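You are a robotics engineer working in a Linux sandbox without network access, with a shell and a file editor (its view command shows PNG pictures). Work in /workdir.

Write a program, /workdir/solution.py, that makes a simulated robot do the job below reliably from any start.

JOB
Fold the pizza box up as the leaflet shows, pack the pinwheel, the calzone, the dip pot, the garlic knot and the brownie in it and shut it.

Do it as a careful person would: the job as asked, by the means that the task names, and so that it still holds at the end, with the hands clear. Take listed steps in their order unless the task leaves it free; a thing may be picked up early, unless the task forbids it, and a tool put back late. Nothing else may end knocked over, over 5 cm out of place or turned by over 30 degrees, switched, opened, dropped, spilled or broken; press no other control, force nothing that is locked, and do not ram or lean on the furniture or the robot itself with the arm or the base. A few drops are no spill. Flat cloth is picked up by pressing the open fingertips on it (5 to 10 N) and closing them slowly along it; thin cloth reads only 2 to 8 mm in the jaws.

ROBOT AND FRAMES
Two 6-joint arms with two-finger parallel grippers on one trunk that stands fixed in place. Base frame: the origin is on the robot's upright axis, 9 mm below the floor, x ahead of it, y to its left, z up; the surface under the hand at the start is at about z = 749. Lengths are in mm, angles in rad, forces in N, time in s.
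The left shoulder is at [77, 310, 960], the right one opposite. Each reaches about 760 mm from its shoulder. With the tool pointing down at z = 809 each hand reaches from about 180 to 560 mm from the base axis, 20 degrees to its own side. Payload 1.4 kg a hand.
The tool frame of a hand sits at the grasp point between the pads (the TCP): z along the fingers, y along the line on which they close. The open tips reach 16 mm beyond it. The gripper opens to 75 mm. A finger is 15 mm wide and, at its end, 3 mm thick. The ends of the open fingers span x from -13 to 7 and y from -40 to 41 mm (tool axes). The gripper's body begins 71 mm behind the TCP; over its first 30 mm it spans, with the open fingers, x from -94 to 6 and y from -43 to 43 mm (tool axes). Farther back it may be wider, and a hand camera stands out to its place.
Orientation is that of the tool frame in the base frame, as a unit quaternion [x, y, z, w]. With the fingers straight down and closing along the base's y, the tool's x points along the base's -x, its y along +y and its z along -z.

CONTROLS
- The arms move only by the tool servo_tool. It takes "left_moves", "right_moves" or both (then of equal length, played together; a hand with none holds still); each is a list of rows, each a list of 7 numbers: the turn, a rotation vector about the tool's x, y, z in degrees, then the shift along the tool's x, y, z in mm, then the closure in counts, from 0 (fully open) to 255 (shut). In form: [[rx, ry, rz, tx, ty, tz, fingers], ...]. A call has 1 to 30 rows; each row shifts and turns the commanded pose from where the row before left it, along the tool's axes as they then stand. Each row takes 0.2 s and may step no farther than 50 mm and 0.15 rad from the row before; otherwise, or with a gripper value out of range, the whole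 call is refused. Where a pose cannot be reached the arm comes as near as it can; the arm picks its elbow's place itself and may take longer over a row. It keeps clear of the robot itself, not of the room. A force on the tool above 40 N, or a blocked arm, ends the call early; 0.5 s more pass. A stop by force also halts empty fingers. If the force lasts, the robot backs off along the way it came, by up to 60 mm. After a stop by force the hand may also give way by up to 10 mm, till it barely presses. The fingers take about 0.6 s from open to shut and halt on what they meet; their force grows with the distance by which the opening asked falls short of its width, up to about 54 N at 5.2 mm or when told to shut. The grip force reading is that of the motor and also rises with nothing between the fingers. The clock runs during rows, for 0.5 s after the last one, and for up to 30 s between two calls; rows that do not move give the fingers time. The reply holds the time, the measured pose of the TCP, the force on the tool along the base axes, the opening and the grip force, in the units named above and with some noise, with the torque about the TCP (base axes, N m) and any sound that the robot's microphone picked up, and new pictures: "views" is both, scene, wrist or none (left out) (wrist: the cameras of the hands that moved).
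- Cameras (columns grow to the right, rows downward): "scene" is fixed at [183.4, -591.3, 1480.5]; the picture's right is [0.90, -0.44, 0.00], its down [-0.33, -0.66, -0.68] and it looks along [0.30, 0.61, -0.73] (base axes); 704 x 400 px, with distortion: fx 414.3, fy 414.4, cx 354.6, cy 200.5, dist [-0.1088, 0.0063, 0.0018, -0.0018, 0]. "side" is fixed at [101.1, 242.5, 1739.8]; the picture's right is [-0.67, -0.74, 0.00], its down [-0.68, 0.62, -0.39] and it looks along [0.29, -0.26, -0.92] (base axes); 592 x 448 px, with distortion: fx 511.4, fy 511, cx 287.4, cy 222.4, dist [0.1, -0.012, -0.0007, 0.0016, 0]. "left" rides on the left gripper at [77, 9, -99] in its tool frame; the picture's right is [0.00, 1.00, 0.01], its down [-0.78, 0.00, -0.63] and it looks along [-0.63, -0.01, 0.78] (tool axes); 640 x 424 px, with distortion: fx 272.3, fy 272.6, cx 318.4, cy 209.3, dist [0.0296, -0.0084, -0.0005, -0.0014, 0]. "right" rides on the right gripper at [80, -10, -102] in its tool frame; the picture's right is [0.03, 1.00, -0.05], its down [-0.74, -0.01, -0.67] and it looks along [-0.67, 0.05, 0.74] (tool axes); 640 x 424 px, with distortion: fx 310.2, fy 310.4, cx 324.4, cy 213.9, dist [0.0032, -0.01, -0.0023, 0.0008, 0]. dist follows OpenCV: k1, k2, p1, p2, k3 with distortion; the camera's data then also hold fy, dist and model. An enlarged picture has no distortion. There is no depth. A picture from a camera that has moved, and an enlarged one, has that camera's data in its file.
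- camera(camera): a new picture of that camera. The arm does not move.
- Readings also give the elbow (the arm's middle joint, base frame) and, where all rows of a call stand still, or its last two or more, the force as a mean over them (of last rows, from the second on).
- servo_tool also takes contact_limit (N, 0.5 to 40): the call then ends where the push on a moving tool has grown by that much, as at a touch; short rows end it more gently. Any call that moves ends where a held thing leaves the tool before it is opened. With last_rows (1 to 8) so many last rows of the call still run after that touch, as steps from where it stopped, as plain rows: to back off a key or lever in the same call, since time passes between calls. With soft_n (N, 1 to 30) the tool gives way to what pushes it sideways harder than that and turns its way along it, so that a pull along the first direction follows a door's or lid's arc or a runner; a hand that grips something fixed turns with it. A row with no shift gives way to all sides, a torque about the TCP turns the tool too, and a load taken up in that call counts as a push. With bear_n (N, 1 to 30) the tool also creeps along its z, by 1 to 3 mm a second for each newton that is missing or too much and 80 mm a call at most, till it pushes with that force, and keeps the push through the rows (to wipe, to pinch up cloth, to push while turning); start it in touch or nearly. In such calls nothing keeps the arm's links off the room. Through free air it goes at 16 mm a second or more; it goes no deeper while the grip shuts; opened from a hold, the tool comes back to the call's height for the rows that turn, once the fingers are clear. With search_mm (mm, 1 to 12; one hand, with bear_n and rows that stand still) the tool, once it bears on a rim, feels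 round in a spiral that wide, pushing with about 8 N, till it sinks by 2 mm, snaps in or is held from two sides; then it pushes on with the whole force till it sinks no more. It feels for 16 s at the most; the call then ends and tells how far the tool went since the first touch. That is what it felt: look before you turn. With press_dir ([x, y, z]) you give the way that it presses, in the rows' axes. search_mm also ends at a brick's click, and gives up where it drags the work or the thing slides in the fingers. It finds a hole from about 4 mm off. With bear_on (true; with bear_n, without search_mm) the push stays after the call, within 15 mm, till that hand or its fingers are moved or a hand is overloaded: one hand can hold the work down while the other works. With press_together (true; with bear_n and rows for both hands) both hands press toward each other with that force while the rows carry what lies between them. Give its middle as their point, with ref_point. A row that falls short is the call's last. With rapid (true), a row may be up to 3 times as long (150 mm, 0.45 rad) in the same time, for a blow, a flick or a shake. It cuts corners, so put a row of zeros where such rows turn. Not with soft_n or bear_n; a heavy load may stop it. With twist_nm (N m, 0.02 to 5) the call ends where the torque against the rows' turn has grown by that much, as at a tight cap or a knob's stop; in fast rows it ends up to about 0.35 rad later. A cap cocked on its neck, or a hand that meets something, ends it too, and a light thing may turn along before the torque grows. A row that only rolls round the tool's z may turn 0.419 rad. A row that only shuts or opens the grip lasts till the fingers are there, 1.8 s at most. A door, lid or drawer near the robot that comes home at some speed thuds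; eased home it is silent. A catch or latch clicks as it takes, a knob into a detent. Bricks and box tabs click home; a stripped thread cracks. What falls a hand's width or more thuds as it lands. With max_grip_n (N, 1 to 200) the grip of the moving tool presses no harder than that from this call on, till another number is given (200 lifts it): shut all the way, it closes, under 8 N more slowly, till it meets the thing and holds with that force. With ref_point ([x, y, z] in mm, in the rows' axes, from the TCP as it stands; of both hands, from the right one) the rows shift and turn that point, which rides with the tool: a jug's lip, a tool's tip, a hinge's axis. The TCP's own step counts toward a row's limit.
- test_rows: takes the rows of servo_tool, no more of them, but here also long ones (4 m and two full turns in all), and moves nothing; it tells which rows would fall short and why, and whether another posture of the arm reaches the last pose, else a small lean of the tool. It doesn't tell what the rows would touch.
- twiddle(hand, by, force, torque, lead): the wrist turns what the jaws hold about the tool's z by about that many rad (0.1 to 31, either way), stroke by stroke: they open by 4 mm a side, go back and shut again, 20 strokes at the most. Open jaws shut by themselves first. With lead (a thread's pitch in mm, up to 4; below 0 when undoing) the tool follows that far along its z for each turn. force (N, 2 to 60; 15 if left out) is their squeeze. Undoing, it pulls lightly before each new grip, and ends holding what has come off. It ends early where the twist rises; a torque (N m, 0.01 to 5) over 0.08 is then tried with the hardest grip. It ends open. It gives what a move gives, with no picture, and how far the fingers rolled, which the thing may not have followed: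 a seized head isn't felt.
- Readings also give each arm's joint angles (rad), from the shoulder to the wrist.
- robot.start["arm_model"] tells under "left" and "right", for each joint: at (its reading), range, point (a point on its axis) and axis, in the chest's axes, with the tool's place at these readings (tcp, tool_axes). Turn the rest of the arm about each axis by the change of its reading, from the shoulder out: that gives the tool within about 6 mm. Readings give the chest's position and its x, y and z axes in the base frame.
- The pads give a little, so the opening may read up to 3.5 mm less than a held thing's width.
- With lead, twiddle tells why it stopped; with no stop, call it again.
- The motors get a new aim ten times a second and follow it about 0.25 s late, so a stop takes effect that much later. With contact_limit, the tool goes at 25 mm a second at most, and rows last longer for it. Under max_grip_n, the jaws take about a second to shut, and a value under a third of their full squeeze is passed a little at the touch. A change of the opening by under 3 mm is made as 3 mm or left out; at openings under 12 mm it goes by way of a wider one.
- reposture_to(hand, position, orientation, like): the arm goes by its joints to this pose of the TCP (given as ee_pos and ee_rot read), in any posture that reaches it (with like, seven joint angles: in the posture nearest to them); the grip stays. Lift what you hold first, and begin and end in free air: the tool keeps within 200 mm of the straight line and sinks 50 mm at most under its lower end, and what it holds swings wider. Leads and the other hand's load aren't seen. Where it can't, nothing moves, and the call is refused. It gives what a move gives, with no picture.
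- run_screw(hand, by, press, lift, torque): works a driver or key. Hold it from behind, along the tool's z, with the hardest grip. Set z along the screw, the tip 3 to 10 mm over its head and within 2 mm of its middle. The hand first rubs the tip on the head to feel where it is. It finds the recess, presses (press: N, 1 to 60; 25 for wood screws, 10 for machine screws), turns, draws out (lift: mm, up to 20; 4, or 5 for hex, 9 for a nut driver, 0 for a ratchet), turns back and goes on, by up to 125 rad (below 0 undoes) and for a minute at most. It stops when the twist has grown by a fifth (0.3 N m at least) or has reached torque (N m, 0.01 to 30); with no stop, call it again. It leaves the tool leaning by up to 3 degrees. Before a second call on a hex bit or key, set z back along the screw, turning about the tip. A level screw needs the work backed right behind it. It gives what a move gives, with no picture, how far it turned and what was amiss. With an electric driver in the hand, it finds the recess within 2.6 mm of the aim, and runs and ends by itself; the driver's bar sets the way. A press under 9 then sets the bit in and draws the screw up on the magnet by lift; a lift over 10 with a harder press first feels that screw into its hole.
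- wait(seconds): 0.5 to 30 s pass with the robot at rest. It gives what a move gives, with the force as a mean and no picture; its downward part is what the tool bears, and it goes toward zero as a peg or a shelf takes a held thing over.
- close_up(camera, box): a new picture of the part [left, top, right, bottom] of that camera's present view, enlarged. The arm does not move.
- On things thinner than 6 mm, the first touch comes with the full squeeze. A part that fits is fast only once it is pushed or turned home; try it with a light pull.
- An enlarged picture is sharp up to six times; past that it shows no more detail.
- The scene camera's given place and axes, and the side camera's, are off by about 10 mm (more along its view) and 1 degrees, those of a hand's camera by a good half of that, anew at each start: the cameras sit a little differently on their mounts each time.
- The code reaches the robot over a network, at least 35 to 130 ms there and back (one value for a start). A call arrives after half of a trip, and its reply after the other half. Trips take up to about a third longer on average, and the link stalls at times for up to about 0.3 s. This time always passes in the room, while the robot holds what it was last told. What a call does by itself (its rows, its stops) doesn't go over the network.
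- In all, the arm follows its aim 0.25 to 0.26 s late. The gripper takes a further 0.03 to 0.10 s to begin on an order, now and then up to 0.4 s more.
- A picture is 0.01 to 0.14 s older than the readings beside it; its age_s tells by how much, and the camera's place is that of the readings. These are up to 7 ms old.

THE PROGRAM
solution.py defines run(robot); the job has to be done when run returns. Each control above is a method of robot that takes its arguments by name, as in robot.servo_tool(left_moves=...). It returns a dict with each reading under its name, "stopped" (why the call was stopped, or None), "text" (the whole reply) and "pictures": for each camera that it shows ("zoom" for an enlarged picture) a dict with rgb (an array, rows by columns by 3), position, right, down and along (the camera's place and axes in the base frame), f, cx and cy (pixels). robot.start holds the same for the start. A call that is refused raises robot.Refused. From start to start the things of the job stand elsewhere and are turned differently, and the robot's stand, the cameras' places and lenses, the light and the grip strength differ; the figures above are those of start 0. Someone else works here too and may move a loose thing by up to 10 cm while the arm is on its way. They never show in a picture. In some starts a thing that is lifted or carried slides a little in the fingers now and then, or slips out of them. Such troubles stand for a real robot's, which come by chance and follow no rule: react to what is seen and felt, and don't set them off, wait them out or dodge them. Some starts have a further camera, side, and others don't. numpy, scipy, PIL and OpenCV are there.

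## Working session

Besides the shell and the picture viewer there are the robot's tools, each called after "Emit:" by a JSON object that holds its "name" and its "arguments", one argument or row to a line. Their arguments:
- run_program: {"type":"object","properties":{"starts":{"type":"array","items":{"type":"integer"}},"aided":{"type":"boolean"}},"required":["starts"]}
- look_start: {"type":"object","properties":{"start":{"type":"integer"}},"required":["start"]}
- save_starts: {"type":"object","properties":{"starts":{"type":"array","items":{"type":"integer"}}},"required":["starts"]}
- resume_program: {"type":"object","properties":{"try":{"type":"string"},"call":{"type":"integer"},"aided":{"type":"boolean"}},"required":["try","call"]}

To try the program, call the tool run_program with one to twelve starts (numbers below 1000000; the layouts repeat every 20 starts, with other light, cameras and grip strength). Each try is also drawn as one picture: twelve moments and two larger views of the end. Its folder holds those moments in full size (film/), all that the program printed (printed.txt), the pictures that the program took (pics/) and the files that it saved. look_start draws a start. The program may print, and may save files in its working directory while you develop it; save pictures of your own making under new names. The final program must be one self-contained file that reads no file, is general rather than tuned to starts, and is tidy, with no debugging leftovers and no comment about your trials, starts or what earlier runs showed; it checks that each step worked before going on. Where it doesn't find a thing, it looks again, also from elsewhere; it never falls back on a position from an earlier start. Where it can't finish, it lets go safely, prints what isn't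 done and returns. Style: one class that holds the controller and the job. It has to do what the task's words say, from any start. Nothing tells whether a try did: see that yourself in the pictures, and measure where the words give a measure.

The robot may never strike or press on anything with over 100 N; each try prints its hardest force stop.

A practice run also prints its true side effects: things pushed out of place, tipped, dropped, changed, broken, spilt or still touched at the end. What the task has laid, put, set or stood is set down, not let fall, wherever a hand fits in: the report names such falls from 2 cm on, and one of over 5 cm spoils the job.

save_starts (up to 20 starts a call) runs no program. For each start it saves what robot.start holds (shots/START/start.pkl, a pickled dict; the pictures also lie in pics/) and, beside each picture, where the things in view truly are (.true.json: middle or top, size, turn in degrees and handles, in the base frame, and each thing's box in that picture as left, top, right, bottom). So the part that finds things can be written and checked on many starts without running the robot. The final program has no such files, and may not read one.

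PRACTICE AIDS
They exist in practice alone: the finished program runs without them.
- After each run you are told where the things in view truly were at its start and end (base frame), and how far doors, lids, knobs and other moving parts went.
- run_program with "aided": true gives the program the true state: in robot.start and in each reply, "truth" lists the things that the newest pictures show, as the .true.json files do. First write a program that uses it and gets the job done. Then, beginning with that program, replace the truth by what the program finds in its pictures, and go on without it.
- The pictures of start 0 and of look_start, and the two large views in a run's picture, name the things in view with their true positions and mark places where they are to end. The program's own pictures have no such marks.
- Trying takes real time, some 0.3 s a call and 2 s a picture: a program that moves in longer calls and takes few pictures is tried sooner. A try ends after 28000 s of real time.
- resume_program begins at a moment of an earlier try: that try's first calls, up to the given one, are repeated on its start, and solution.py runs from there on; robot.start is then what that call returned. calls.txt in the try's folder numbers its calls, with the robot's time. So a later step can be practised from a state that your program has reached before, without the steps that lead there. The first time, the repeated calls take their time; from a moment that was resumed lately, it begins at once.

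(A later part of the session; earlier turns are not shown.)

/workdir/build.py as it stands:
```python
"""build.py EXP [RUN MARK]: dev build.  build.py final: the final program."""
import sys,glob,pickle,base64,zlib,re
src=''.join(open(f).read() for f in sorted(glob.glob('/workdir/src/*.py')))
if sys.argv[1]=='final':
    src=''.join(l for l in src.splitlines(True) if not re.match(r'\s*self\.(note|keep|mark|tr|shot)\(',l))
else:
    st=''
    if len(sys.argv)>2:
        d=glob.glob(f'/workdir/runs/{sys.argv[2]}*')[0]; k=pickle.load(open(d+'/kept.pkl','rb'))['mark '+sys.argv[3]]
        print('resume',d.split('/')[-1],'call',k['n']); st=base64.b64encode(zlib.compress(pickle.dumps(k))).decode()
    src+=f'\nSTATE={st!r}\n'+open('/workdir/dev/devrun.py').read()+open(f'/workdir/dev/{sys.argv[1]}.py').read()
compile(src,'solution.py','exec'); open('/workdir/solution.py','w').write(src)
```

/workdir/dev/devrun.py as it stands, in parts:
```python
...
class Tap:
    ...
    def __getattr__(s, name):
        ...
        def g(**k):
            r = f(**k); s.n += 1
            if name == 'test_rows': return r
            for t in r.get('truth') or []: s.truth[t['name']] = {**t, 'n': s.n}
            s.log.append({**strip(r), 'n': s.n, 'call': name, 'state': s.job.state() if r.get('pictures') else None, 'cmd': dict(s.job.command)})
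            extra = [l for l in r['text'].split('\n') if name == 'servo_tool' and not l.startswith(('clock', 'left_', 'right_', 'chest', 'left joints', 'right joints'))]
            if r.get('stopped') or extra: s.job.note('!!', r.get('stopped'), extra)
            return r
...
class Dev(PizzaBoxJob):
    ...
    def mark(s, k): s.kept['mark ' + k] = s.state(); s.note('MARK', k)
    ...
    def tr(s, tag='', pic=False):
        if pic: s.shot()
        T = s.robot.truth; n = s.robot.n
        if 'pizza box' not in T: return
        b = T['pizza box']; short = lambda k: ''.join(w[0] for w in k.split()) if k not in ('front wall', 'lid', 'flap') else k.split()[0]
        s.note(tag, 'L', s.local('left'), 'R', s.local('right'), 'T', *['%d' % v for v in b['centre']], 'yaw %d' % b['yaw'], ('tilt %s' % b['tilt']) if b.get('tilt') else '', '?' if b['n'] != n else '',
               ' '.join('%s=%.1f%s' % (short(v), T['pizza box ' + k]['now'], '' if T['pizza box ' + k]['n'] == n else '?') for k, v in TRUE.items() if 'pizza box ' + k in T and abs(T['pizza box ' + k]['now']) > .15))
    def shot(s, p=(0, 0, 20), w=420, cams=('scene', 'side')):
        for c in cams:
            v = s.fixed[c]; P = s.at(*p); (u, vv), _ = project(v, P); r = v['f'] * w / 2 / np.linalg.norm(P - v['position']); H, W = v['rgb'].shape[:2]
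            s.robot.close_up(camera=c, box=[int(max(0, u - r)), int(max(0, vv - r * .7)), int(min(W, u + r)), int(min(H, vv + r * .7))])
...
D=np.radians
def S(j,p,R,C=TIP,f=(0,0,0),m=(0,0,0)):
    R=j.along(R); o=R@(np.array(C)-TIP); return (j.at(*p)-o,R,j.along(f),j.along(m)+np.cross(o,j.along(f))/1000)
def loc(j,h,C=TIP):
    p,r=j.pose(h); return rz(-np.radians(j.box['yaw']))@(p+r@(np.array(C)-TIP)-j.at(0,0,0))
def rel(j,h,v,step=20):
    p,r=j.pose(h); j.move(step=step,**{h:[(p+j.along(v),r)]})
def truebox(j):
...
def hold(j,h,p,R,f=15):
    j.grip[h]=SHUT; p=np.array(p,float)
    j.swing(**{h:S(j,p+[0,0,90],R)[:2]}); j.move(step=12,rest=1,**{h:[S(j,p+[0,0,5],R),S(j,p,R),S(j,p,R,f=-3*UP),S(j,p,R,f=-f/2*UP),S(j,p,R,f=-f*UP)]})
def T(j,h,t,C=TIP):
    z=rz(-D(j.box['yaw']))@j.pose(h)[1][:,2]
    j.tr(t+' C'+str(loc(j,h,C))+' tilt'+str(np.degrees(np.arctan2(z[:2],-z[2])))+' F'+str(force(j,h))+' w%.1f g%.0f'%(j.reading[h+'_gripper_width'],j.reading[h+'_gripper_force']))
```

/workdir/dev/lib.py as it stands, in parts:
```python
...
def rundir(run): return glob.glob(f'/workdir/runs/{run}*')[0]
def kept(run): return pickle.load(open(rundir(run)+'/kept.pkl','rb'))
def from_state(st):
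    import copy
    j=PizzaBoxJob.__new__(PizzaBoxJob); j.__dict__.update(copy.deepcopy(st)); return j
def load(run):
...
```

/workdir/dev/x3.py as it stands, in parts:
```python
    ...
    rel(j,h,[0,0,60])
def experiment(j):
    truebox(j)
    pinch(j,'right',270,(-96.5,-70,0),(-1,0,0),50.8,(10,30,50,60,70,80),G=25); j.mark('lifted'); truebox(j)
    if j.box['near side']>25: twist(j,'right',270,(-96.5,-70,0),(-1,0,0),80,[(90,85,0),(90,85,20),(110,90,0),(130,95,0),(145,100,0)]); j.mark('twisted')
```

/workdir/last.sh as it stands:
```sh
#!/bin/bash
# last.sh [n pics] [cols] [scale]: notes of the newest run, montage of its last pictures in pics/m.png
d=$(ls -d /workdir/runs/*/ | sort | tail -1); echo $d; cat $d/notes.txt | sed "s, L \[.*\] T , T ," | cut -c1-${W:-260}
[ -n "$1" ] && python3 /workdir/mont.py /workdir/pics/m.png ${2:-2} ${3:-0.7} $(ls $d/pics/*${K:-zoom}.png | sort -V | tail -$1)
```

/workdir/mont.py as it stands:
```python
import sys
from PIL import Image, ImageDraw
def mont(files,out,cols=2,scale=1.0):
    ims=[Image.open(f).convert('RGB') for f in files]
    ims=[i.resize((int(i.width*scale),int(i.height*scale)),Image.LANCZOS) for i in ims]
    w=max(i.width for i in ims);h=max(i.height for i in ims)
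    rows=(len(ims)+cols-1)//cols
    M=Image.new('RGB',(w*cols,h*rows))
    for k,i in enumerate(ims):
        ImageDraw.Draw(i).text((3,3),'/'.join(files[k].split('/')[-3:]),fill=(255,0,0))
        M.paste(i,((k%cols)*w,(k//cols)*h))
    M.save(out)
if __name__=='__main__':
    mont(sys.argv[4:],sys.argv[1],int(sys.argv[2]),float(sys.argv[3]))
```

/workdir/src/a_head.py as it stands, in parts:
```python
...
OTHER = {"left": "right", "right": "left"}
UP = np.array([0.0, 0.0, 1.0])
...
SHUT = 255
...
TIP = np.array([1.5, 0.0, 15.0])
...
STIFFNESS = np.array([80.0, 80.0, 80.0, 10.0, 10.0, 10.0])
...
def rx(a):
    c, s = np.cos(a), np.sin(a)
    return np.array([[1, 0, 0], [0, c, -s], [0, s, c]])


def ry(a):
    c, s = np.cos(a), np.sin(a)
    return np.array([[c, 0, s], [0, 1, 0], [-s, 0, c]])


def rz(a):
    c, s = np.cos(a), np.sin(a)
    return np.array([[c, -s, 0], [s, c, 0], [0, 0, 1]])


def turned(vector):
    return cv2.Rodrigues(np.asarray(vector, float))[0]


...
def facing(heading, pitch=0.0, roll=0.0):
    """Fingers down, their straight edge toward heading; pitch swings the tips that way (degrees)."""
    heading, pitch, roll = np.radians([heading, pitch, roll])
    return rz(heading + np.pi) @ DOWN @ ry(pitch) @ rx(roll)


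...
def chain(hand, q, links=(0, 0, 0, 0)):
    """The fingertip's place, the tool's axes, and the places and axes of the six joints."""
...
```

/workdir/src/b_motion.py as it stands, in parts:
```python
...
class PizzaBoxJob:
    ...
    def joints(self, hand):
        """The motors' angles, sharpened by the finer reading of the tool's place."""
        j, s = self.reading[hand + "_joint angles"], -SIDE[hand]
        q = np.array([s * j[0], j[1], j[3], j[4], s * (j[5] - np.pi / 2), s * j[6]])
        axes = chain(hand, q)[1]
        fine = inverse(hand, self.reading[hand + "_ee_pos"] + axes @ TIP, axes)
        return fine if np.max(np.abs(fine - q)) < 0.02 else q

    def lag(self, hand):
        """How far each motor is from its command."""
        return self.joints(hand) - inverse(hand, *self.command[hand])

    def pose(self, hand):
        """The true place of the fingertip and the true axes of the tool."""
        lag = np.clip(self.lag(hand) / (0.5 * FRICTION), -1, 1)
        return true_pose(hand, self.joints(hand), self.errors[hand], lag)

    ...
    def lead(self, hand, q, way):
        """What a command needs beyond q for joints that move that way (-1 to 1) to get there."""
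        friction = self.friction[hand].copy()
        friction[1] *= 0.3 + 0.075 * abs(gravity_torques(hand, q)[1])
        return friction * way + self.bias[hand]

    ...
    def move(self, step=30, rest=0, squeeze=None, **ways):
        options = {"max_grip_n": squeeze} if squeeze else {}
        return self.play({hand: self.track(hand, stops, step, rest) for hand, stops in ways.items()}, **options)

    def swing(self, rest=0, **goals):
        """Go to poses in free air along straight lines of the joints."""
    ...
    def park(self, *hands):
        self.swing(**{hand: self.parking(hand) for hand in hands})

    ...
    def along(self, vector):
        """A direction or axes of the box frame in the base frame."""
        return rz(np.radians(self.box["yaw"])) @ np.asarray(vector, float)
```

```bash
cd /workdir
sed -i "s/'left joints', 'right joints'))/'left joints', 'right joints', 'stops so far'))/" dev/devrun.py
python3 - <<'EOF'
exec(open('/workdir/dev/lib.py').read())
log=pickle.load(open(rundir('017')+'/log.pkl','rb')); j=from_state(kept('017')['mark lifted']); q0=None
for e in log:
    if 'right_joint angles' not in e: continue
    j.reading=e; j.command=e['cmd']; q=j.joints('right')
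    nxt=[x for x in log if x['n']>e['n']]
    if nxt: j.command=nxt[0]['cmd']
    if q0 is not None and e['n']>=128:
        tip,_,P,A=chain('right',q); J=np.c_[np.cross(A,tip-P)/1000,A]; way=np.clip((q-q0)/.02,-1,1)
        tau=-(j.lag('right')+j.lead('right',q,way))*STIFFNESS; w=np.linalg.solve(J,tau); print(e['n'],w,np.degrees(q-q0))
    q0=q
EOF
```

```text
128 [ 6.   13.28 -0.9  -3.2   1.58 -1.12] [ -0.66  13.54   3.53 -18.23   0.62  -0.43]
130 [  1.93   6.71 -13.94  -1.43   0.15  -0.59] [ 0.27 -0.32 -2.23  0.19  2.69  0.39]
132 [-0.44  4.61 -4.66 -0.9   0.4  -0.33] [-3.82  5.19 -9.96 13.09 -5.49 -3.7 ]
134 [ 5.33  9.99 -6.43 -2.33  1.56 -0.83] [ 1.65 -3.64  6.03 -7.49  2.41  1.3 ]
136 [ 1.39  9.44 -1.25 -2.19  0.39 -0.59] [-0.02 -1.61 -0.73  4.57 -2.69  0.44]
138 [ 8.25 11.12 -6.81 -2.49  2.62 -0.92] [ 0.37  1.55  1.19 -3.94  4.18  0.48]
140 [ 1.84  6.66 -6.39 -1.28  0.93 -0.43] [-2.07  3.35 -6.19  7.82 -3.09 -2.07]
141 [11.85 12.56 -9.68 -3.01  3.59 -0.81] [-0.08  0.06 -0.14  0.2  -0.23 -0.08]
145 [ 8.62 12.29 -8.49 -2.84  2.28 -0.96] [ 1.81 -3.82  6.27 -7.84  2.52  1.64]
147 [ 0.29  9.53 -0.92 -2.19  0.15 -0.62] [-0.11 -1.1  -0.95  3.66 -3.5  -0.06]
149 [ 5.36 10.54 -2.55 -2.33  2.04 -0.89] [ 0.28  2.35  0.48 -4.39  2.98 -0.01]
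151 [-2.2   1.74 -2.17 -0.24 -0.13 -0.15] [ -6.87  18.85 -29.11  34.57 -11.38  -8.31]
153 [ 6.45  9.23 -5.72 -2.24  1.71 -0.61] [  5.16 -16.51  24.15 -26.9    7.72   6.53]
155 [-0.83  6.14 -1.43 -1.38 -0.23 -0.42] [-0.06 -1.28 -1.26  3.52 -1.55 -0.06]
157 [ 4.76  9.61  1.03 -2.11  1.79 -0.61] [ 0.1   2.72  1.9  -4.23  1.6   0.16]
159 [ 7.26  4.21  0.04 -0.8   1.67 -0.01] [ -8.14  35.65 -51.34  54.35 -13.89 -13.25]
161 [ 4.3   8.72 -0.45 -1.95  0.9  -0.4 ] [  6.35 -32.37  45.77 -45.82   9.99  10.82]
163 [-0.31  6.27 -0.37 -1.47 -0.07 -0.29] [-0.03 -2.15 -1.95  1.74  0.34  0.37]
165 [ 9.53 12.17  0.98 -2.9   2.69 -0.52] [ 0.26  2.18  2.82 -3.    0.4   0.2 ]
167 [-33.1  -13.93   5.44   2.8   -7.97  -0.76] [ -7.48  38.88 -61.17  52.53 -12.34  -8.46]
169 [-30.96 -14.09   3.56   2.83  -7.24  -0.88] [ 0.07  0.82 -3.72  0.23 -0.49 -0.27]
171 [ 1.64  2.07  0.45 -0.28  0.4  -0.01] [  6.15 -37.57  56.14 -43.04  11.68   8.84]
173 [-19.82  -5.44 -46.07   0.85  -5.4    0.14] [-0.5  -7.56 -4.98 12.03  0.01 -0.44]
```

```bash
cd /workdir && python3 - <<'EOF'
s=open('dev/x3.py').read()
s=s[:s.index('def experiment')]+'''def push(j,h,R,C,H,out,angles,k=.5,rest=10):
    H=np.array(H,float)+1.5*UP; out=np.array(out,float)
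    def P(z):
        nonlocal rest
        rest=max(rest,.53*z); r=np.interp(z,[10,45],[49,40]); d=out*np.cos(D(z))+UP*np.sin(D(z)); t=-out*np.sin(D(z))+UP*np.cos(D(z))
        p=H+50.8*d-UP*min(11,50.8*d[2]) if z<90 else H+40*d
        f=k*D(max(0,z-rest))/(.05 if z<90 else .04)*t-np.interp(z,[30,70],[5,0])*d
        return S(j,p-1.5*t,R,C,f),f
    a0=angles[0]
    for z in angles:
        w=[P(a) for a in np.linspace(a0,z,int(abs(z-a0)/6)+2)[1:]]
        j.move(step=7,rest=1,**{h:[x[0] for x in w]}); T(j,h,'p%d ff%s'%(z,w[-1][1][::2]),C); a0=z
def experiment(j):
    j.park('right'); rel(j,'left',[0,0,30]); truebox(j); hold(j,'left',(10,10,3),rx(D(-42))@facing(180),22); truebox(j)
    R=ry(D(-6))@facing(270,-20); C=(7,37.5,16); h='right'
    j.swing(right=S(j,(-155,-20,90),R,C)[:2]); j.move(step=10,right=[S(j,(-155,-20,2),R,C)]); j.mark('ready')
    push(j,h,R,C,(-96.5,-20,0),(-1,0,0),(10,25,40,55,70,85,100,115,130,145,160,170))
    j.shot((-100,-20,20),300); rel(j,h,(-40,0,70)); T(j,h,'off'); j.mark('near')
'''
open('dev/x3.py','w').write(s)
EOF
python3 build.py x3 016 lifted
```

```text
resume 016_start7 call 93
```

Emit:
{"name": "resume_program", "arguments": {
  "try": "016_start7",
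  "call": 93,
  "aided": true
}}

```text
start 7: the program ran to its end; ended at 218 s after 40 calls; force stops 0; side effects: pizza box is still touched; picture: runs/018_start7/film.png
truly, at the start (base frame, mm): pizza box middle [386.0, -83.0, 740.0], turned 7.0 degrees; pinwheel middle [600.0, 184.0, 751.0], turned -176.0 degrees; pizza box inside top [386.0, -82.0, 741.0], turned 7.0 degrees; calzone middle [612.0, 118.0, 755.0], turned 172.0 degrees; dip pot middle [587.0, -102.0, 753.0], turned -140.0 degrees; garlic knot middle [599.0, -34.0, 755.0], turned -100.0 degrees; brownie middle [594.0, 47.0, 754.0], turned 64.0 degrees; pizza box left side middle [265.0, -99.0, 740.0], turned to 0.0 degrees (shut 90.0, open 0.0); pizza box left front ear middle [281.0, -225.0, 740.0], turned to -0.0 degrees (shut 90.0, open 0.0); pizza box lid middle [355.0, 164.0, 740.0], turned to 0.0 degrees (shut 90.0, open 0.0); pizza box left lid wing middle [243.0, 153.0, 740.0], turned to 0.0 degrees (shut 90.0, open 0.0); pizza box front wall middle [402.0, -210.0, 740.0], turned to -0.0 degrees (shut 90.0, open 0.0); pizza box back wall middle [370.0, 43.0, 740.0], turned to -0.0 degrees (shut 90.0, open 0.0); pizza box wall top middle [406.0, -238.0, 740.0], turned to -0.0 degrees (shut 90.0, open 0.0); pizza box left back ear middle [249.0, 27.0, 740.0], turned to 0.0 degrees (shut 90.0, open 0.0); pizza box inner wall middle [409.0, -267.0, 740.0], turned to 0.0 degrees (shut 90.0, open 0.0)
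truly, at the end (base frame, mm): pizza box middle [386.0, -83.0, 740.0], turned 7.0 degrees; pinwheel middle [600.0, 184.0, 751.0], turned -176.0 degrees; pizza box inside top [386.0, -82.0, 741.0], turned 7.0 degrees; calzone middle [612.0, 118.0, 755.0], turned 172.0 degrees; dip pot middle [587.0, -102.0, 753.0], turned -140.0 degrees; garlic knot middle [599.0, -34.0, 755.0], turned -100.0 degrees; brownie middle [594.0, 47.0, 754.0], turned 64.0 degrees; pizza box back wall middle [370.0, 43.0, 740.0], turned to 0.0 degrees (shut 90.0, open 0.0); pizza box left side middle [276.0, -97.0, 761.0], turned to 55.5 degrees (shut 90.0, open 0.0); pizza box right side middle [507.0, -68.0, 740.0], turned to 0.0 degrees (shut 90.0, open 0.0); pizza box front wall middle [402.0, -210.0, 740.0], turned to 0.0 degrees (shut 90.0, open 0.0); pizza box left front ear middle [292.0, -224.0, 761.0], turned to 0.0 degrees (shut 90.0, open 0.0); pizza box right back ear middle [491.0, 58.0, 740.0], turned to 0.0 degrees (shut 90.0, open 0.0); pizza box left back ear middle [260.0, 28.0, 761.0], turned to 0.0 degrees (shut 90.0, open 0.0); pizza box wall top middle [406.0, -238.0, 740.0], turned to -0.0 degrees (shut 90.0, open 0.0); pizza box right front ear middle [523.0, -194.0, 740.0], turned to 0.0 degrees (shut 90.0, open 0.0)
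truly, parts that move: pizza box left side turns from 90 (shut) to 0 (open) degrees: 0 at the start, 0 to 92.2 on the way, 55.5 at the end; pizza box left front ear turns from 90 (shut) to 0 (open) degrees: -0 at the start, -0 to -0 on the way, 0 at the end; pizza box lid turns from 90 (shut) to 0 (open) degrees: 0 at the start, 0 to 0 on the way, 0 at the end; pizza box left lid wing turns from 90 (shut) to 0 (open) degrees: 0 at the start, 0 to 0 on the way, 0 at the end; pizza box front wall turns from 90 (shut) to 0 (open) degrees: -0 at the start, -0 to -0 on the way, 0 at the end; pizza box back wall turns from 90 (shut) to 0 (open) degrees: -0 at the start, -0 to -0 on the way, 0 at the end; pizza box wall top turns from 90 (shut) to 0 (open) degrees: -0 at the start, -0 to -0 on the way, -0 at the end; pizza box left back ear turns from 90 (shut) to 0 (open) degrees: 0 at the start, 0 to 0 on the way, 0 at the end
```

```bash
cd /workdir && ./last.sh 2 2 0.7
```

```text
/workdir/runs/018_start7/
[105 186s] MARK ready
[107 188s] p10 ff[ 4.9 -0.9] C[-142.2  -17.6    1.2] tilt[ 7.2 20.4] F[ 5.8  1.4 -3.2] w75.0 g2 T 385 -83 740 yaw 7   ns=6.9
[109 190s] p25 ff[ 5.4 -0.3] C[-140.7  -18.     9.6] tilt[ 6.6 20.2] F[ 2.3 -2.4 12.7] w75.0 g2 T 385 -83 740 yaw 7   ns=16.3
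[111 191s] p40 ff[5.  0.1] C[-136.9  -18.    20.2] tilt[ 5.6 20. ] F[ 2.4 -2.4 13. ] w75.0 g2 T 386 -83 740 yaw 7   ns=28.7
[113 193s] p55 ff[4.8 1.1] C[-132.   -18.3   27.6] tilt[ 5. 20.] F[ 2.3 -3.  15.3] w75.0 g2 T 386 -83 740 yaw 7   ns=38.5
[115 195s] p70 ff[5.4 2. ] C[-120.3  -18.4   38. ] tilt[ 4.8 20. ] F[ 5.7 -0.4  2.3] w75.0 g1 T 386 -83 740 yaw 7   ns=56.7
[117 196s] p85 ff[6.9 0.6] C[-91.9 -18.   46.4] tilt[ 7.9 20.5] F[ 6.5  0.7 -2.4] w75.0 g1 T 386 -83 740 yaw 7   ns=92.1
[119 198s] p100 ff[10.1 -1.8] C[-13.5  -2.9  66.4] tilt[21.5 24.6] F[ 3.5  0.8 -4.6] w74.7 g0 T 386 -83 740 yaw 7   ns=55.5
[121 202s] p115 ff[10.7 -5. ] C[ 5.5 -9.1 59.1] tilt[24.3 23.3] F[ 0.1  0.  -1.5] w74.7 g0 T 386 -83 740 yaw 7   ns=55.5
[123 206s] p130 ff[10.2 -8.6] C[ 10.3 -13.4  47.1] tilt[23.2 22.2] F[ 2.   0.9 -3.5] w74.7 g0 T 386 -83 740 yaw 7   ns=55.5
[125 210s] p145 ff[  8.5 -12.2] C[  4.  -18.9  29.6] tilt[20.2 20.5] F[ 1.7  1.  -4.6] w74.7 g0 T 386 -83 740 yaw 7   ns=55.5
[127 213s] p160 ff[  5.6 -15.4] C[-22.8 -27.3   3.6] tilt[13.9 18.3] F[-0.3  0.4 -2. ] w74.7 g0 T 386 -83 740 yaw 7   ns=55.5
[129 216s] p170 ff[  3.  -17.2] C[-31.5 -27.6   1.3] tilt[11.3 17.4] F[  1.2   1.8 -10.3] w74.4 g0 T 386 -83 740 yaw 7   ns=55.5
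[133 218s] off C[-32.1 -21.9  80.5] tilt[11.8 18. ] F[-2.6 -1.5  3.6] w74.7 g0 T 386 -83 740 yaw 7   ns=55.5
[133 218s] MARK near
```

```bash
cd /workdir && cat >> dev/devrun.py <<'EOF'
def follow(j,h,stops,C=TIP,tag='',cap=14,gain=.7,step=5,load=None,holder=None):
    load=np.zeros(3) if load is None else load
    for p,R,f,m in stops:
        o=R@(np.array(C)-TIP); k={h:[(p,R,f+load,m+np.cross(o,load)/1000)]}
        if holder: k[OTHER[h]]=[(*holder[:2],holder[2]-(f+load)*[.7,.7,0])]
        j.move(step=step,**k)
        p1,R1=j.pose(h); e=p+o-p1-R1@(np.array(C)-TIP); tip,_,P,A=chain(h,j.joints(h)); J=np.cross(A,tip+o-P)
        load=load+gain*np.linalg.solve(J.T@(J/STIFFNESS[:,None])/1000,e); load*=min(1,cap/np.linalg.norm(load))
        if tag: B=rz(-D(j.box['yaw'])); j.tr(tag+' C'+str(loc(j,h,C))+' e'+str(B@e)+' F'+str(B@(f+load))+' w%.1f'%j.reading[h+'_gripper_width'])
    return load
EOF
cat > dev/prim.py <<'EOF'
def pinch(j,h,heading,H,out,L,top=36,N=23,G=20,M=.1):
    H=np.array(H,float); out=np.array(out,float); ax=np.cross(out,UP); R0=facing(heading); s=np.sign(R0[:,1]@out)
    B=(1.5,37.5*s,16); A=(1.5,-37.5*s,16); Rr=lambda a:turned(ax*D(a))@R0; E=H+L*out
    j.grip[h]=0
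    j.swing(**{h:S(j,E+5*out+[0,0,90],Rr(-4),B)[:2]})
    j.move(step=10,rest=1,**{h:[S(j,E+5*out+[0,0,5],Rr(-4),B),S(j,E+5*out,Rr(-4),B,-UP)]}); T(j,h,'down',B)
    PA=E-73*out+3*UP; a=73-L
    j.move(step=3,rest=1,**{h:[S(j,PA,Rr(-2.3),A,-N*UP*k,-ax*.075*5) for k in (.2,.4,.7,1)]}); T(j,h,'press',B)
    j.grip[h]=SHUT
    j.move(step=3,rest=3,squeeze=G,**{h:[S(j,PA,Rr(-2.3),A,-N*UP,-ax*.075*6)]}); T(j,h,'shut'); a=j.reading[h+'_gripper_width']-L; W=[]
    for z in np.linspace(6,top,6):
        v=np.array([a+L*np.cos(D(z))+1*np.sin(D(z)),L*np.sin(D(z))-1.5-np.cos(D(z))]); w=np.linalg.norm(v); psi=np.degrees(np.arctan2(v[1],v[0])); A=(1.5,-w/2*s,16)
        W.append(S(j,PA,Rr(psi),A,-N*UP,ax*M*min(1,z/30)))
    j.move(step=12,**{h:W}); T(j,h,'up',A)
    j.grip[h]=0; j.move(step=12,squeeze=200,**{h:[S(j,PA,Rr(psi),A,-UP*f) for f in (12,4,0)]+[S(j,PA+60*UP,Rr(psi/2),A)]}); T(j,h,'off')
def push(j,h,R,C,H,out,a0,a1,k=.33,L=50.8,holder=None):
    H=np.array(H,float)+1.5*UP; out=np.array(out,float); rest=a0
    def P(z):
        d=out*np.cos(D(z))+UP*np.sin(D(z)); t=-out*np.sin(D(z))+UP*np.cos(D(z))
        p=H+L*d-UP*min(14,L*d[2]) if z<90 else H+(L-14)*d
        f=k*D(max(0,z-max(rest,.53*z)))/np.interp(z,[80,100],[L,L-14])*1000*t-np.interp(z,[30,60],[4,0])*d
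        return S(j,p-1.5*t,R,C,f)
    p=P(a0)[0]+j.along(8*out); j.swing(**{h:(p+70*UP,j.along(R))}); j.move(step=12,**{h:[(p,j.along(R))]})
    follow(j,h,[P(a) for a in [*np.linspace(a0,a1,int((a1-a0)/12)+2),a1]],C,'push',holder=holder)
    j.move(step=12,**{h:[P(a)[:2] for a in np.linspace(a1,.45*a1,5)]}); rel(j,h,(0,0,40)); T(j,h,'off')
EOF
sed -i "s#+open('/workdir/dev/devrun.py').read()#+open('/workdir/dev/devrun.py').read()+open('/workdir/dev/prim.py').read()#" build.py
cat > dev/x3.py <<'EOF'
def experiment(j):
    truebox(j); HL=(*j.pose('left'),-22*UP)
    push(j,'right',ry(D(-6))@facing(270,-20),(7,37.5,16),(-96.5,-20,0),(-1,0,0),55,155,holder=HL); j.mark('near'); truebox(j)
    pinch(j,'right',270,(96.5,-70,0),(1,0,0),50.8); truebox(j); j.mark('pinched')
    push(j,'right',ry(D(0))@facing(270,-20),(7,-37.5,16),(96.5,-25,0),(1,0,0),j.box['far side'],155,holder=HL); j.shot(); j.mark('sides')
EOF
python3 build.py x3 018 near
```

```text
resume 018_start7 call 133
```

Emit:
{"name": "resume_program", "arguments": {
  "try": "018_start7",
  "call": 133,
  "aided": true
}}

```text
start 7: the program ran to its end; ended at 282 s after 83 calls; force stops 0; side effects: pizza box is still touched; picture: runs/019_start7/film.png
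truly, at the start (base frame, mm): pizza box middle [386.0, -83.0, 740.0], turned 7.0 degrees; pinwheel middle [600.0, 184.0, 751.0], turned -176.0 degrees; pizza box inside top [386.0, -82.0, 741.0], turned 7.0 degrees; calzone middle [612.0, 118.0, 755.0], turned 172.0 degrees; dip pot middle [587.0, -102.0, 753.0], turned -140.0 degrees; garlic knot middle [599.0, -34.0, 755.0], turned -100.0 degrees; brownie middle [594.0, 47.0, 754.0], turned 64.0 degrees; pizza box left side middle [265.0, -99.0, 740.0], turned to 0.0 degrees (shut 90.0, open 0.0); pizza box left front ear middle [281.0, -225.0, 740.0], turned to -0.0 degrees (shut 90.0, open 0.0); pizza box lid middle [355.0, 164.0, 740.0], turned to 0.0 degrees (shut 90.0, open 0.0); pizza box left lid wing middle [243.0, 153.0, 740.0], turned to 0.0 degrees (shut 90.0, open 0.0); pizza box front wall middle [402.0, -210.0, 740.0], turned to -0.0 degrees (shut 90.0, open 0.0); pizza box back wall middle [370.0, 43.0, 740.0], turned to -0.0 degrees (shut 90.0, open 0.0); pizza box wall top middle [406.0, -238.0, 740.0], turned to -0.0 degrees (shut 90.0, open 0.0); pizza box left back ear middle [249.0, 27.0, 740.0], turned to 0.0 degrees (shut 90.0, open 0.0); pizza box inner wall middle [409.0, -267.0, 740.0], turned to 0.0 degrees (shut 90.0, open 0.0)
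truly, at the end (base frame, mm): pizza box middle [377.0, -81.0, 740.0], turned 4.0 degrees; pinwheel middle [600.0, 184.0, 751.0], turned -176.0 degrees; pizza box inside top [377.0, -79.0, 741.0], turned 4.0 degrees; calzone middle [612.0, 118.0, 755.0], turned 172.0 degrees; dip pot middle [587.0, -102.0, 753.0], turned -140.0 degrees; garlic knot middle [599.0, -34.0, 755.0], turned -100.0 degrees; brownie middle [594.0, 47.0, 754.0], turned 64.0 degrees; pizza box back wall middle [369.0, 46.0, 740.0], turned to 0.0 degrees (shut 90.0, open 0.0); pizza box right side middle [499.0, -73.0, 740.0], turned to 0.0 degrees (shut 90.0, open 0.0); pizza box left side middle [277.0, -87.0, 765.0], turned to 81.1 degrees (shut 90.0, open 0.0); pizza box right back ear middle [491.0, 54.0, 740.0], turned to 0.4 degrees (shut 90.0, open 0.0); pizza box right front ear middle [508.0, -200.0, 740.0], turned to 0.1 degrees (shut 90.0, open 0.0); pizza box front wall middle [386.0, -208.0, 740.0], turned to 0.1 degrees (shut 90.0, open 0.0); pizza box left back ear middle [264.0, 38.0, 764.0], turned to -10.5 degrees (shut 90.0, open 0.0); pizza box wall top middle [388.0, -237.0, 740.0], turned to -0.0 degrees (shut 90.0, open 0.0); pizza box left front ear middle [280.0, -214.0, 764.0], turned to -10.5 degrees (shut 90.0, open 0.0)
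truly, parts that move: pizza box left side turns from 90 (shut) to 0 (open) degrees: 0 at the start, 0 to 146.8 on the way, 81.1 at the end; pizza box left front ear turns from 90 (shut) to 0 (open) degrees: -0 at the start, -27.4 to -0 on the way, -10.5 at the end; pizza box lid turns from 90 (shut) to 0 (open) degrees: 0 at the start, 0 to 0 on the way, 0 at the end; pizza box left lid wing turns from 90 (shut) to 0 (open) degrees: 0 at the start, 0 to 0 on the way, 0 at the end; pizza box front wall turns from 90 (shut) to 0 (open) degrees: -0 at the start, -0 to 0.1 on the way, 0.1 at the end; pizza box back wall turns from 90 (shut) to 0 (open) degrees: -0 at the start, -0 to -0 on the way, 0 at the end; pizza box wall top turns from 90 (shut) to 0 (open) degrees: -0 at the start, -0 to -0 on the way, -0 at the end; pizza box left back ear turns from 90 (shut) to 0 (open) degrees: 0 at the start, -27.4 to 0 on the way, -10.5 at the end
```

```bash
cd /workdir && ./last.sh 2 2 0.7
```

```text
/workdir/runs/019_start7/
[140 222s] push C[-123.5  -17.1   29.4] e[-3.3 -2.9 -1.1] F[ 0.2 -0.3 -0.5] w74.7 T 386 -83 740 yaw 7   ns=55.7
[142 224s] push C[-115.5  -17.4   34.6] e[-2.9 -2.6 -1.2] F[ 0.8 -0.5  0.4] w74.7 T 386 -83 740 yaw 7   ns=66.0
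[144 225s] push C[-105.8  -18.    38.3] e[-3.4 -2.  -1.5] F[ 1.9 -0.6 -0. ] w74.7 T 386 -83 740 yaw 7   ns=77.5
[146 226s] push C[-93.9 -18.2  39.5] e[-5.6 -1.8 -1.3] F[ 3.3 -0.7 -0.4] w75.0 T 386 -83 740 yaw 7   ns=92.4
[148 227s] push C[-83.5 -18.6  38.3] e[-8.5 -1.4 -0.3] F[ 5.  -0.9 -0.7] w75.0 T 386 -83 740 yaw 7   ns=107.2
[150 228s] push C[-77.9 -18.9  36.4] e[-7.1 -1.1  0.1] F[ 5.1 -1.  -1.5] w75.0 T 386 -83 740 yaw 7   ns=115.5
[152 229s] push C[-73.4 -18.9  34. ] e[-5.1 -1.1 -0.4] F[ 4.7 -1.2 -2.9] w75.0 T 386 -83 740 yaw 7   ns=123.8
[154 230s] push C[-68.7 -18.7  29.7] e[-4.  -1.3 -0.2] F[ 3.8 -1.3 -4.4] w75.0 T 386 -83 740 yaw 7   ns=133.2
[156 232s] push C[-66.4 -18.8  26.9] e[-1.3 -1.2 -2.5] F[ 3.  -1.2 -7.5] w75.0 T 386 -83 740 yaw 7   ns=137.7 nfe=-4.9 nbe=-4.9
[158 233s] push C[-65.1 -18.7  23.4] e[ 1.3 -1.3 -5. ] F[  2.2  -0.8 -12.2] w74.7 T 386 -83 740 yaw 7   ns=142.7 nfe=-15.2 nbe=-15.2
[160 234s] push C[-63.9 -18.7  21.3] e[ 0.1 -1.3 -2.9] F[  2.5  -0.7 -13.7] w74.7 T 386 -83 740 yaw 7   ns=146.4 nfe=-26.0 nbe=-26.0
[164 238s] off C[-69.6 -13.5  82.7] tilt[ 7.3 20.7] F[-2.8 -1.8  7. ] w74.7 g0 T 386 -83 740 yaw 7   ns=81.3 nfe=-10.6 nbe=-10.5
[164 238s] MARK near
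[168 244s] down C[147.8 -68.2   1.6] tilt[-4.7 -0.2] F[ 0.7 -0.6 -7.6] w74.4 g0 T 386 -83 740 yaw 7   ns=81.3 nfe=-10.6? nbe=-10.5
[170 246s] press C[147.1 -66.8  -1.4] tilt[-1.5 -0. ] F[  1.6   0.  -18. ] w74.1 g0 T 386 -83 740 yaw 7   ns=81.3 nfe=-10.6? nbe=-10.5
[172 248s] shut C[122.2 -67.4  -1.5] tilt[-0.5 -0.4] F[  0.5  -0.2 -24.6] w43.5 g8 T 386 -83 740 yaw 7   ns=81.3 nfe=-10.6? ffe=0.2 nbe=-10.5 fbe=0.2
[174 251s] up C[ 65.4 -68.7 -15.6] tilt[35.1  3.3] F[-12.5   0.   -1.4] w0.0 g16 T 381 -82 740 yaw 5   ns=81.2 nfe=-10.6? ffe=0.2 nbe=-10.5 fbe=0.2
[176 254s] off C[107.9 -63.3  80.3] tilt[22.6  1. ] F[-0.4 -0.7 -4. ] w75.0 g0 T 377 -80 740 yaw 4   ns=81.1 nfe=-10.6? nbe=-10.5 fbe=0.4
[176 254s] MARK pinched
[182 259s] push C[143.4 -26.4   1.6] e[ 3.9  1.4 -1.6] F[-3.3  0.3 -1. ] w75.0 T 377 -80 740 yaw 4   ns=81.1 nfe=-10.6? nbe=-10.5 fbe=0.4
[184 260s] push C[143.  -25.5   0.9] e[ 3.5  0.5 -0.9] F[-2.8  0.4 -1.9] w75.0 T 377 -80 740 yaw 4   ns=81.1 nfe=-10.6? nbe=-10.5 fbe=0.4
[186 262s] push C[135.4 -28.8   1.8] e[8.1 3.8 4.9] F[-2.5  0.6 -1.8] w75.0 T 377 -81 740 yaw 4   ns=81.1 nfe=-10.6? nbe=-10.5 fbe=0.4
[188 263s] push C[122.1 -29.7   3.3] e[16.5  4.7 12.8] F[-1.5  0.7  0.2] w75.0 T 377 -81 740 yaw 4   ns=81.1 nfe=-10.6? nbe=-10.5 fbe=0.4
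[190 265s] push C[130.4 -26.9  24.2] e[ 1.3  1.9 -0.1] F[-0.5  0.9  0.8] w75.0 T 377 -81 740 yaw 4   ns=81.1 nfe=-10.6? nbe=-10.5 fbe=0.4
[192 266s] push C[127.6 -22.4  36.2] e[-4.1 -2.6 -5.7] F[-0.2  0.8  0.8] w75.0 T 377 -81 740 yaw 4   ns=81.1 nfe=-10.6? nbe=-10.5 fbe=0.4
[194 267s] push C[111.5 -24.   32. ] e[ 2.5 -1.   3.2] F[-1.1  0.6  1.2] w75.0 T 377 -81 740 yaw 4   ns=81.1 nfe=-10.6? nbe=-10.5 fbe=0.4
[196 268s] push C[ 92.3 -27.7  31.7] e[11.4  2.7  6.1] F[-1.5  0.6  1.1] w75.0 T 377 -81 740 yaw 4   ns=81.1 nfe=-10.6? nbe=-10.5 fbe=0.4
[198 270s] push C[ 73.1 -30.3  28.4] e[21.4  5.3  9.9] F[-1.9  0.7  0.8] w75.0 T 377 -81 740 yaw 4   ns=81.1 nfe=-10.6? nbe=-10.5 fbe=0.4
[200 271s] push C[ 60.4 -35.7  24.2] e[26.5 10.7 12.9] F[-1.5  1.3  0.4] w75.0 T 377 -81 740 yaw 4   ns=81.1 nfe=-10.6? nbe=-10.5 fbe=0.4
[202 273s] push C[ 61.6 -29.2  23.3] e[18.2  4.2 11. ] F[-0.8  1.2  0.2] w75.0 T 377 -81 740 yaw 4   ns=81.1 nfe=-10.6? nbe=-10.5 fbe=0.4
[204 274s] push C[ 64.1 -27.4  21.6] e[9.3 2.4 8.6] F[-0.3  0.9  0.1] w75.0 T 377 -81 740 yaw 4   ns=81.1 nfe=-10.6? nbe=-10.5 fbe=0.4
[206 275s] push C[ 64.1 -26.8  17.7] e[3.9 1.8 7.1] F[0.1 0.7 0.2] w75.0 T 377 -81 740 yaw 4   ns=81.1 nfe=-10.6? nbe=-10.5 fbe=0.4
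[208 276s] push C[ 72.5 -24.9  17.8] e[-8.8 -0.1  0.6] F[ 0.3  0.5 -0.1] w75.0 T 377 -81 740 yaw 4   ns=81.1 nfe=-10.6? nbe=-10.5 fbe=0.4
[210 278s] push C[ 70.1 -24.   18.7] e[-6.3 -1.  -0.3] F[-0.6  0.3  0.9] w75.0 T 377 -81 740 yaw 4   ns=81.1 nfe=-10.6? nbe=-10.5 fbe=0.4
[214 282s] off C[ 88.5 -12.6  85.4] tilt[ 2.3 21.1] F[-1.6 -1.3  4.4] w75.0 g0 T 377 -81 740 yaw 4   ns=81.1 nfe=-10.5 nbe=-10.5 fbe=0.4
[216 282s] MARK sides
```

```bash
cd /workdir && sed -i 's/E+5\*out/E+10*out/g; s/PA=E-73\*out+3\*UP; a=73-L/PA=E-68*out+3*UP/; s/f=k\*D(max(0,z-max(rest,.53\*z)))/f=k*min(1,(z-rest)\/max(10,.8*rest))/; s/k=.33/k=.15/' dev/prim.py && cat >> dev/prim.py <<'EOF'
def ear(j,h,name,top,r=38,dip=24,pitch=0):
    truebox(j); sx=1 if 'far' in name else -1; sy=1 if 'back' in name else -1
    w=sx*sy; d0=90*sy; H=np.array([96.5*sx,98.2*sy,50-dip])
    def P(a,dz=0,m=0):
        d=d0+w*a; hd=d if sx>0 else d+180
        return S(j,H+r*np.array([np.cos(D(d)),np.sin(D(d)),0])+dz*UP,facing(hd,pitch),m=m*w*UP)
    j.grip[h]=100; j.swing(**{h:P(0,60)[:2]}); j.move(step=12,rest=1,**{h:[P(0)]}); T(j,h,'in')
    j.grip[h]=SHUT; j.move(rest=3,squeeze=25,**{h:[P(0)]}); T(j,h,'shut')
    for a0,a1 in ((0,80),(80,top)):
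        j.move(step=12,rest=1,**{h:[P(a,2,.03) for a in np.linspace(a0,a1,12)]}); T(j,h,'to %d'%a1)
    j.shot(H,300,('scene',))
    j.move(step=12,**{h:[P(a,2) for a in np.linspace(top,85,10)]})
    j.grip[h]=170; j.move(step=12,squeeze=200,**{h:[P(85,2),P(85,4),P(85,60)]}); T(j,h,'off')
EOF
cat > dev/x3.py <<'EOF'
def experiment(j):
    truebox(j); HL=(*j.pose('left'),-22*UP)
    pinch(j,'right',270,(96.5,-70,0),(1,0,0),50.8); truebox(j); j.mark('pinched')
    if j.box['far side']<5: return
    push(j,'right',ry(D(0))@facing(270,-20),(7,-37.5,16),(96.5,-25,0),(1,0,0),j.box['far side'],138,holder=HL); j.shot(); j.mark('sides')
    ear(j,'right','far front ear',150); ear(j,'right','near front ear',165); j.mark('front ears'); j.shot()
EOF
python3 build.py x3 019 near
```

```text
resume 019_start7 call 164
```

Emit:
{"name": "resume_program", "arguments": {
  "try": "019_start7",
  "call": 164,
  "aided": true
}}

```text
start 7: the program ran to its end; ended at 332 s after 81 calls; force stops 0; side effects: pizza box is still touched; picture: runs/020_start7/film.png
truly, at the start (base frame, mm): pizza box middle [386.0, -83.0, 740.0], turned 7.0 degrees; pinwheel middle [600.0, 184.0, 751.0], turned -176.0 degrees; pizza box inside top [386.0, -82.0, 741.0], turned 7.0 degrees; calzone middle [612.0, 118.0, 755.0], turned 172.0 degrees; dip pot middle [587.0, -102.0, 753.0], turned -140.0 degrees; garlic knot middle [599.0, -34.0, 755.0], turned -100.0 degrees; brownie middle [594.0, 47.0, 754.0], turned 64.0 degrees; pizza box left side middle [265.0, -99.0, 740.0], turned to 0.0 degrees (shut 90.0, open 0.0); pizza box left front ear middle [281.0, -225.0, 740.0], turned to -0.0 degrees (shut 90.0, open 0.0); pizza box lid middle [355.0, 164.0, 740.0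], turned to 0.0 degrees (shut 90.0, open 0.0); pizza box left lid wing middle [243.0, 153.0, 740.0], turned to 0.0 degrees (shut 90.0, open 0.0); pizza box front wall middle [402.0, -210.0, 740.0], turned to -0.0 degrees (shut 90.0, open 0.0); pizza box back wall middle [370.0, 43.0, 740.0], turned to -0.0 degrees (shut 90.0, open 0.0); pizza box wall top middle [406.0, -238.0, 740.0], turned to -0.0 degrees (shut 90.0, open 0.0); pizza box left back ear middle [249.0, 27.0, 740.0], turned to 0.0 degrees (shut 90.0, open 0.0); pizza box inner wall middle [409.0, -267.0, 740.0], turned to 0.0 degrees (shut 90.0, open 0.0)
truly, at the end (base frame, mm): pizza box middle [388.0, -84.0, 740.0], turned 6.0 degrees; pinwheel middle [600.0, 184.0, 751.0], turned -176.0 degrees; pizza box inside top [388.0, -82.0, 741.0], turned 6.0 degrees; calzone middle [612.0, 118.0, 755.0], turned 172.0 degrees; dip pot middle [587.0, -102.0, 753.0], turned -140.0 degrees; garlic knot middle [599.0, -34.0, 755.0], turned -100.0 degrees; brownie middle [594.0, 47.0, 754.0], turned 64.0 degrees; pizza box left front ear middle [327.0, -191.0, 769.0], turned to 85.7 degrees (shut 90.0, open 0.0); pizza box back wall middle [375.0, 43.0, 740.0], turned to 0.0 degrees (shut 90.0, open 0.0); pizza box right side middle [503.0, -72.0, 756.0], turned to 41.1 degrees (shut 90.0, open 0.0); pizza box left side middle [288.0, -94.0, 765.0], turned to 81.5 degrees (shut 90.0, open 0.0); pizza box front wall middle [400.0, -211.0, 740.0], turned to 0.1 degrees (shut 90.0, open 0.0); pizza box wall top middle [403.0, -239.0, 740.0], turned to -0.0 degrees (shut 90.0, open 0.0); pizza box inner wall middle [406.0, -268.0, 740.0], turned to -0.0 degrees (shut 90.0, open 0.0); pizza box right back ear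 middle [490.0, 54.0, 756.0], turned to 0.0 degrees (shut 90.0, open 0.0); pizza box left back ear middle [270.0, 31.0, 764.0], turned to -10.5 degrees (shut 90.0, open 0.0)
truly, parts that move: pizza box left side turns from 90 (shut) to 0 (open) degrees: 0 at the start, 0 to 146.8 on the way, 81.5 at the end; pizza box left front ear turns from 90 (shut) to 0 (open) degrees: -0 at the start, -27.4 to 163.4 on the way, 85.7 at the end; pizza box lid turns from 90 (shut) to 0 (open) degrees: 0 at the start, 0 to 0 on the way, 0 at the end; pizza box left lid wing turns from 90 (shut) to 0 (open) degrees: 0 at the start, 0 to 0 on the way, 0 at the end; pizza box front wall turns from 90 (shut) to 0 (open) degrees: -0 at the start, -0 to 0.1 on the way, 0.1 at the end; pizza box back wall turns from 90 (shut) to 0 (open) degrees: -0 at the start, -0 to -0 on the way, 0 at the end; pizza box wall top turns from 90 (shut) to 0 (open) degrees: -0 at the start, -0 to -0 on the way, -0 at the end; pizza box left back ear turns from 90 (shut) to 0 (open) degrees: 0 at the start, -27.4 to 0 on the way, -10.5 at the end
```

```bash
cd /workdir && ./last.sh 4 4 0.6
```

```text
/workdir/runs/020_start7/
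[169 244s] down C[152.4 -69.3  -0.9] tilt[-4.7 -0.1] F[ 0.4 -0.7 -5.2] w74.4 g0 T 386 -83 740 yaw 7   ns=81.3 nfe=-10.6? nbe=-10.5
[171 246s] press C[151.8 -67.   -3.4] tilt[-2.2  0.2] F[  1.8   0.  -18.4] w74.4 g0 T 386 -83 740 yaw 7   ns=81.3 nfe=-10.6? nbe=-10.5
[173 248s] shut C[116.7 -68.7  -2.7] tilt[-2.9 -0.3] F[  1.2  -1.1 -23.5] w60.6 g18 T 387 -83 740 yaw 7   ns=81.3 nfe=-10.6? nbe=-10.5
[175 250s] up C[ 74.6 -69.8  -6.9] tilt[27.4  1.5] F[ -4.3   0.  -10.8] w37.5 g0 T 386 -83 740 yaw 7   ns=81.2 fs=6.7 nfe=-10.6? nbe=-10.5
[177 253s] off C[116.7 -64.2  76.1] tilt[16.3  0.6] F[-0.3 -0.7 -3.6] w74.4 g0 T 386 -83 740 yaw 7   ns=81.2 fs=6.7 nfe=-10.6? nbe=-10.5
[177 253s] MARK pinched
[183 257s] push C[145.5 -25.4   1.2] e[ 1.7  0.4 -1.2] F[-3.6  0.1 -1. ] w74.7 T 386 -83 740 yaw 7   ns=81.2 fs=6.7 nfe=-10.6? nbe=-10.5
[185 258s] push C[145.4 -25.7   2.8] e[-0.3  0.7 -0.4] F[-4.4  0.2  0.9] w74.7 T 386 -83 740 yaw 7   ns=81.2 fs=7.8 nfe=-10.6? nbe=-10.5
[187 260s] push C[143.1 -25.5   9.7] e[-2.1  0.5  2.3] F[-5.   0.1  0.8] w75.0 T 386 -83 740 yaw 7   ns=81.2 fs=16.0 nfe=-10.6? nbe=-10.5
[189 261s] push C[140.7 -25.2  17.6] e[-5.7  0.2  3.2] F[-5.  -0.1  2.3] w75.0 T 386 -83 740 yaw 7   ns=81.2 fs=24.8 nfe=-10.6? nbe=-10.5
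[191 262s] push C[133.1 -25.6  30.5] e[-5.9  0.6 -2.6] F[-4.5  0.   2.8] w75.0 T 386 -83 740 yaw 7   ns=81.2 fs=42.1 nfe=-10.6? nbe=-10.5
[193 264s] push C[124.6 -25.4  38. ] e[-6.4  0.4 -4.5] F[-4.7  0.2  2.3] w75.0 T 386 -83 740 yaw 7   ns=81.2 fs=54.7 nfe=-10.6? nbe=-10.5
[195 266s] push C[116.3 -25.2  42.6] e[-8.1  0.2 -5.7] F[-5.2  0.4  1.1] w75.0 T 386 -83 740 yaw 7   ns=81.2 fs=65.5 nfe=-10.6? nbe=-10.5
[197 267s] push C[110.7 -25.   44.1] e[-12.8   0.   -5.8] F[-6.8  0.5  0.4] w75.0 T 386 -83 740 yaw 7   ns=81.2 fs=71.2 nfe=-10.6? nbe=-10.5
[199 269s] push C[109.3 -24.7  43.5] e[-19.1  -0.3  -5.8] F[-9.2  0.5  0.5] w75.0 T 385 -83 740 yaw 7   ns=81.2 fs=71.4 nfe=-10.6? nbe=-10.5
[201 271s] push C[107.3 -24.5  43.3] e[-24.5  -0.5  -7.6] F[-11.5   0.4   0.9] w75.0 T 385 -83 740 yaw 7   ns=81.2 fs=71.8 nfe=-10.6? nbe=-10.5
[203 273s] push C[102.3 -25.5  42.1] e[-26.2   0.5 -10. ] F[-13.4   0.6   0.9] w75.0 T 383 -83 740 yaw 6   ns=81.2 fs=72.7 nfe=-10.6? nbe=-10.5
[205 275s] push C[100.  -25.7  41.8] e[-29.9   0.7 -14.6] F[-15.2   1.    0.1] w75.0 T 382 -83 740 yaw 6   ns=81.2 fs=73.3 nfe=-10.6? nbe=-10.5
[207 277s] push C[ 98.4 -24.7  40. ] e[-28.3  -0.3 -12.8] F[-16.3   1.1   0.1] w75.0 T 382 -83 740 yaw 6   ns=81.2 fs=73.4 nfe=-10.6? nbe=-10.5
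[211 283s] off C[ 94.1 -16.7  81. ] tilt[ 1.9 20.8] F[-1.1 -0.7  3.2] w74.4 g0 T 383 -83 740 yaw 6   ns=81.2 fs=41.1 nfe=-10.5 nbe=-10.5
[213 283s] MARK sides
[217 287s] in C[  93.9 -136.4   23.1] tilt[-0.3  0.1] F[ 0.3 -0.7 -2.8] w45.6 g0 T 383 -83 740 yaw 6   ns=81.2 fs=41.1 nfe=-10.5? nbe=-10.5
[219 288s] shut C[ 101.1 -135.3   28.8] tilt[0.7 0.3] F[-1.  -0.1  2.7] w15.6 g0 T 383 -83 740 yaw 6   ns=81.2 fs=41.1 nfe=-10.5? nbe=-10.5
[221 294s] to 80 C[  62.4 -101.8   28.3] tilt[0.4 0.3] F[-0.8 -0.8 -1.4] w0.0 g18 T 383 -83 740 yaw 6   ns=81.2 fs=41.1 nfe=-10.5? nbe=-10.5
[223 297s] to 150 C[ 74.3 -63.5  24.4] tilt[-0.4  0. ] F[ 1.1 -1.   1.7] w0.0 g19 T 384 -83 740 yaw 6   ns=81.2 fs=41.1 nfe=-10.5? nbe=-10.5
[228 304s] off C[  61.7 -103.6   86.4] tilt[0.8 0.3] F[-0.3 -0.5  6.9] w24.9 g0 T 384 -83 740 yaw 5   ns=81.2 fs=41.1 nfe=-10.5? nbe=-10.5
[232 312s] in C[-100.5 -135.    23.1] tilt[-0.5 -0. ] F[ 0.7  1.1 -3.3] w45.9 g0 T 385 -84 740 yaw 5   ns=81.2 fs=41.1 nfe=-10.5 nbe=-10.5
[234 314s] shut C[ -93.7 -135.2   26.5] tilt[0.1 0.1] F[-0.5 -2.2  6.8] w16.5 g0 T 385 -84 740 yaw 5   ns=81.6 fs=41.1 nfe=1.0 nbe=-10.5
[236 319s] to 80 C[ -56.1 -106.1   26.9] tilt[0.5 0.2] F[-1.1  0.4  1.4] w2.4 g23 T 387 -84 740 yaw 6   ns=89.4 fs=41.1 nfe=78.8 nbe=-10.5
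[238 325s] to 165 C[-81.6 -61.7  26.8] tilt[1.4 0.5] F[-0.7  1.   1.2] w2.4 g23 T 387 -84 740 yaw 6   ns=88.0 fs=41.1 nfe=163.4 nbe=-10.5
[243 332s] off C[-54.6 -99.6  86.3] tilt[1.2 0.4] F[-0.4 -0.2  8.6] w24.6 g0 T 388 -84 740 yaw 6   ns=81.5 fs=41.1 nfe=85.7 nbe=-10.5
[243 332s] MARK front ears
```

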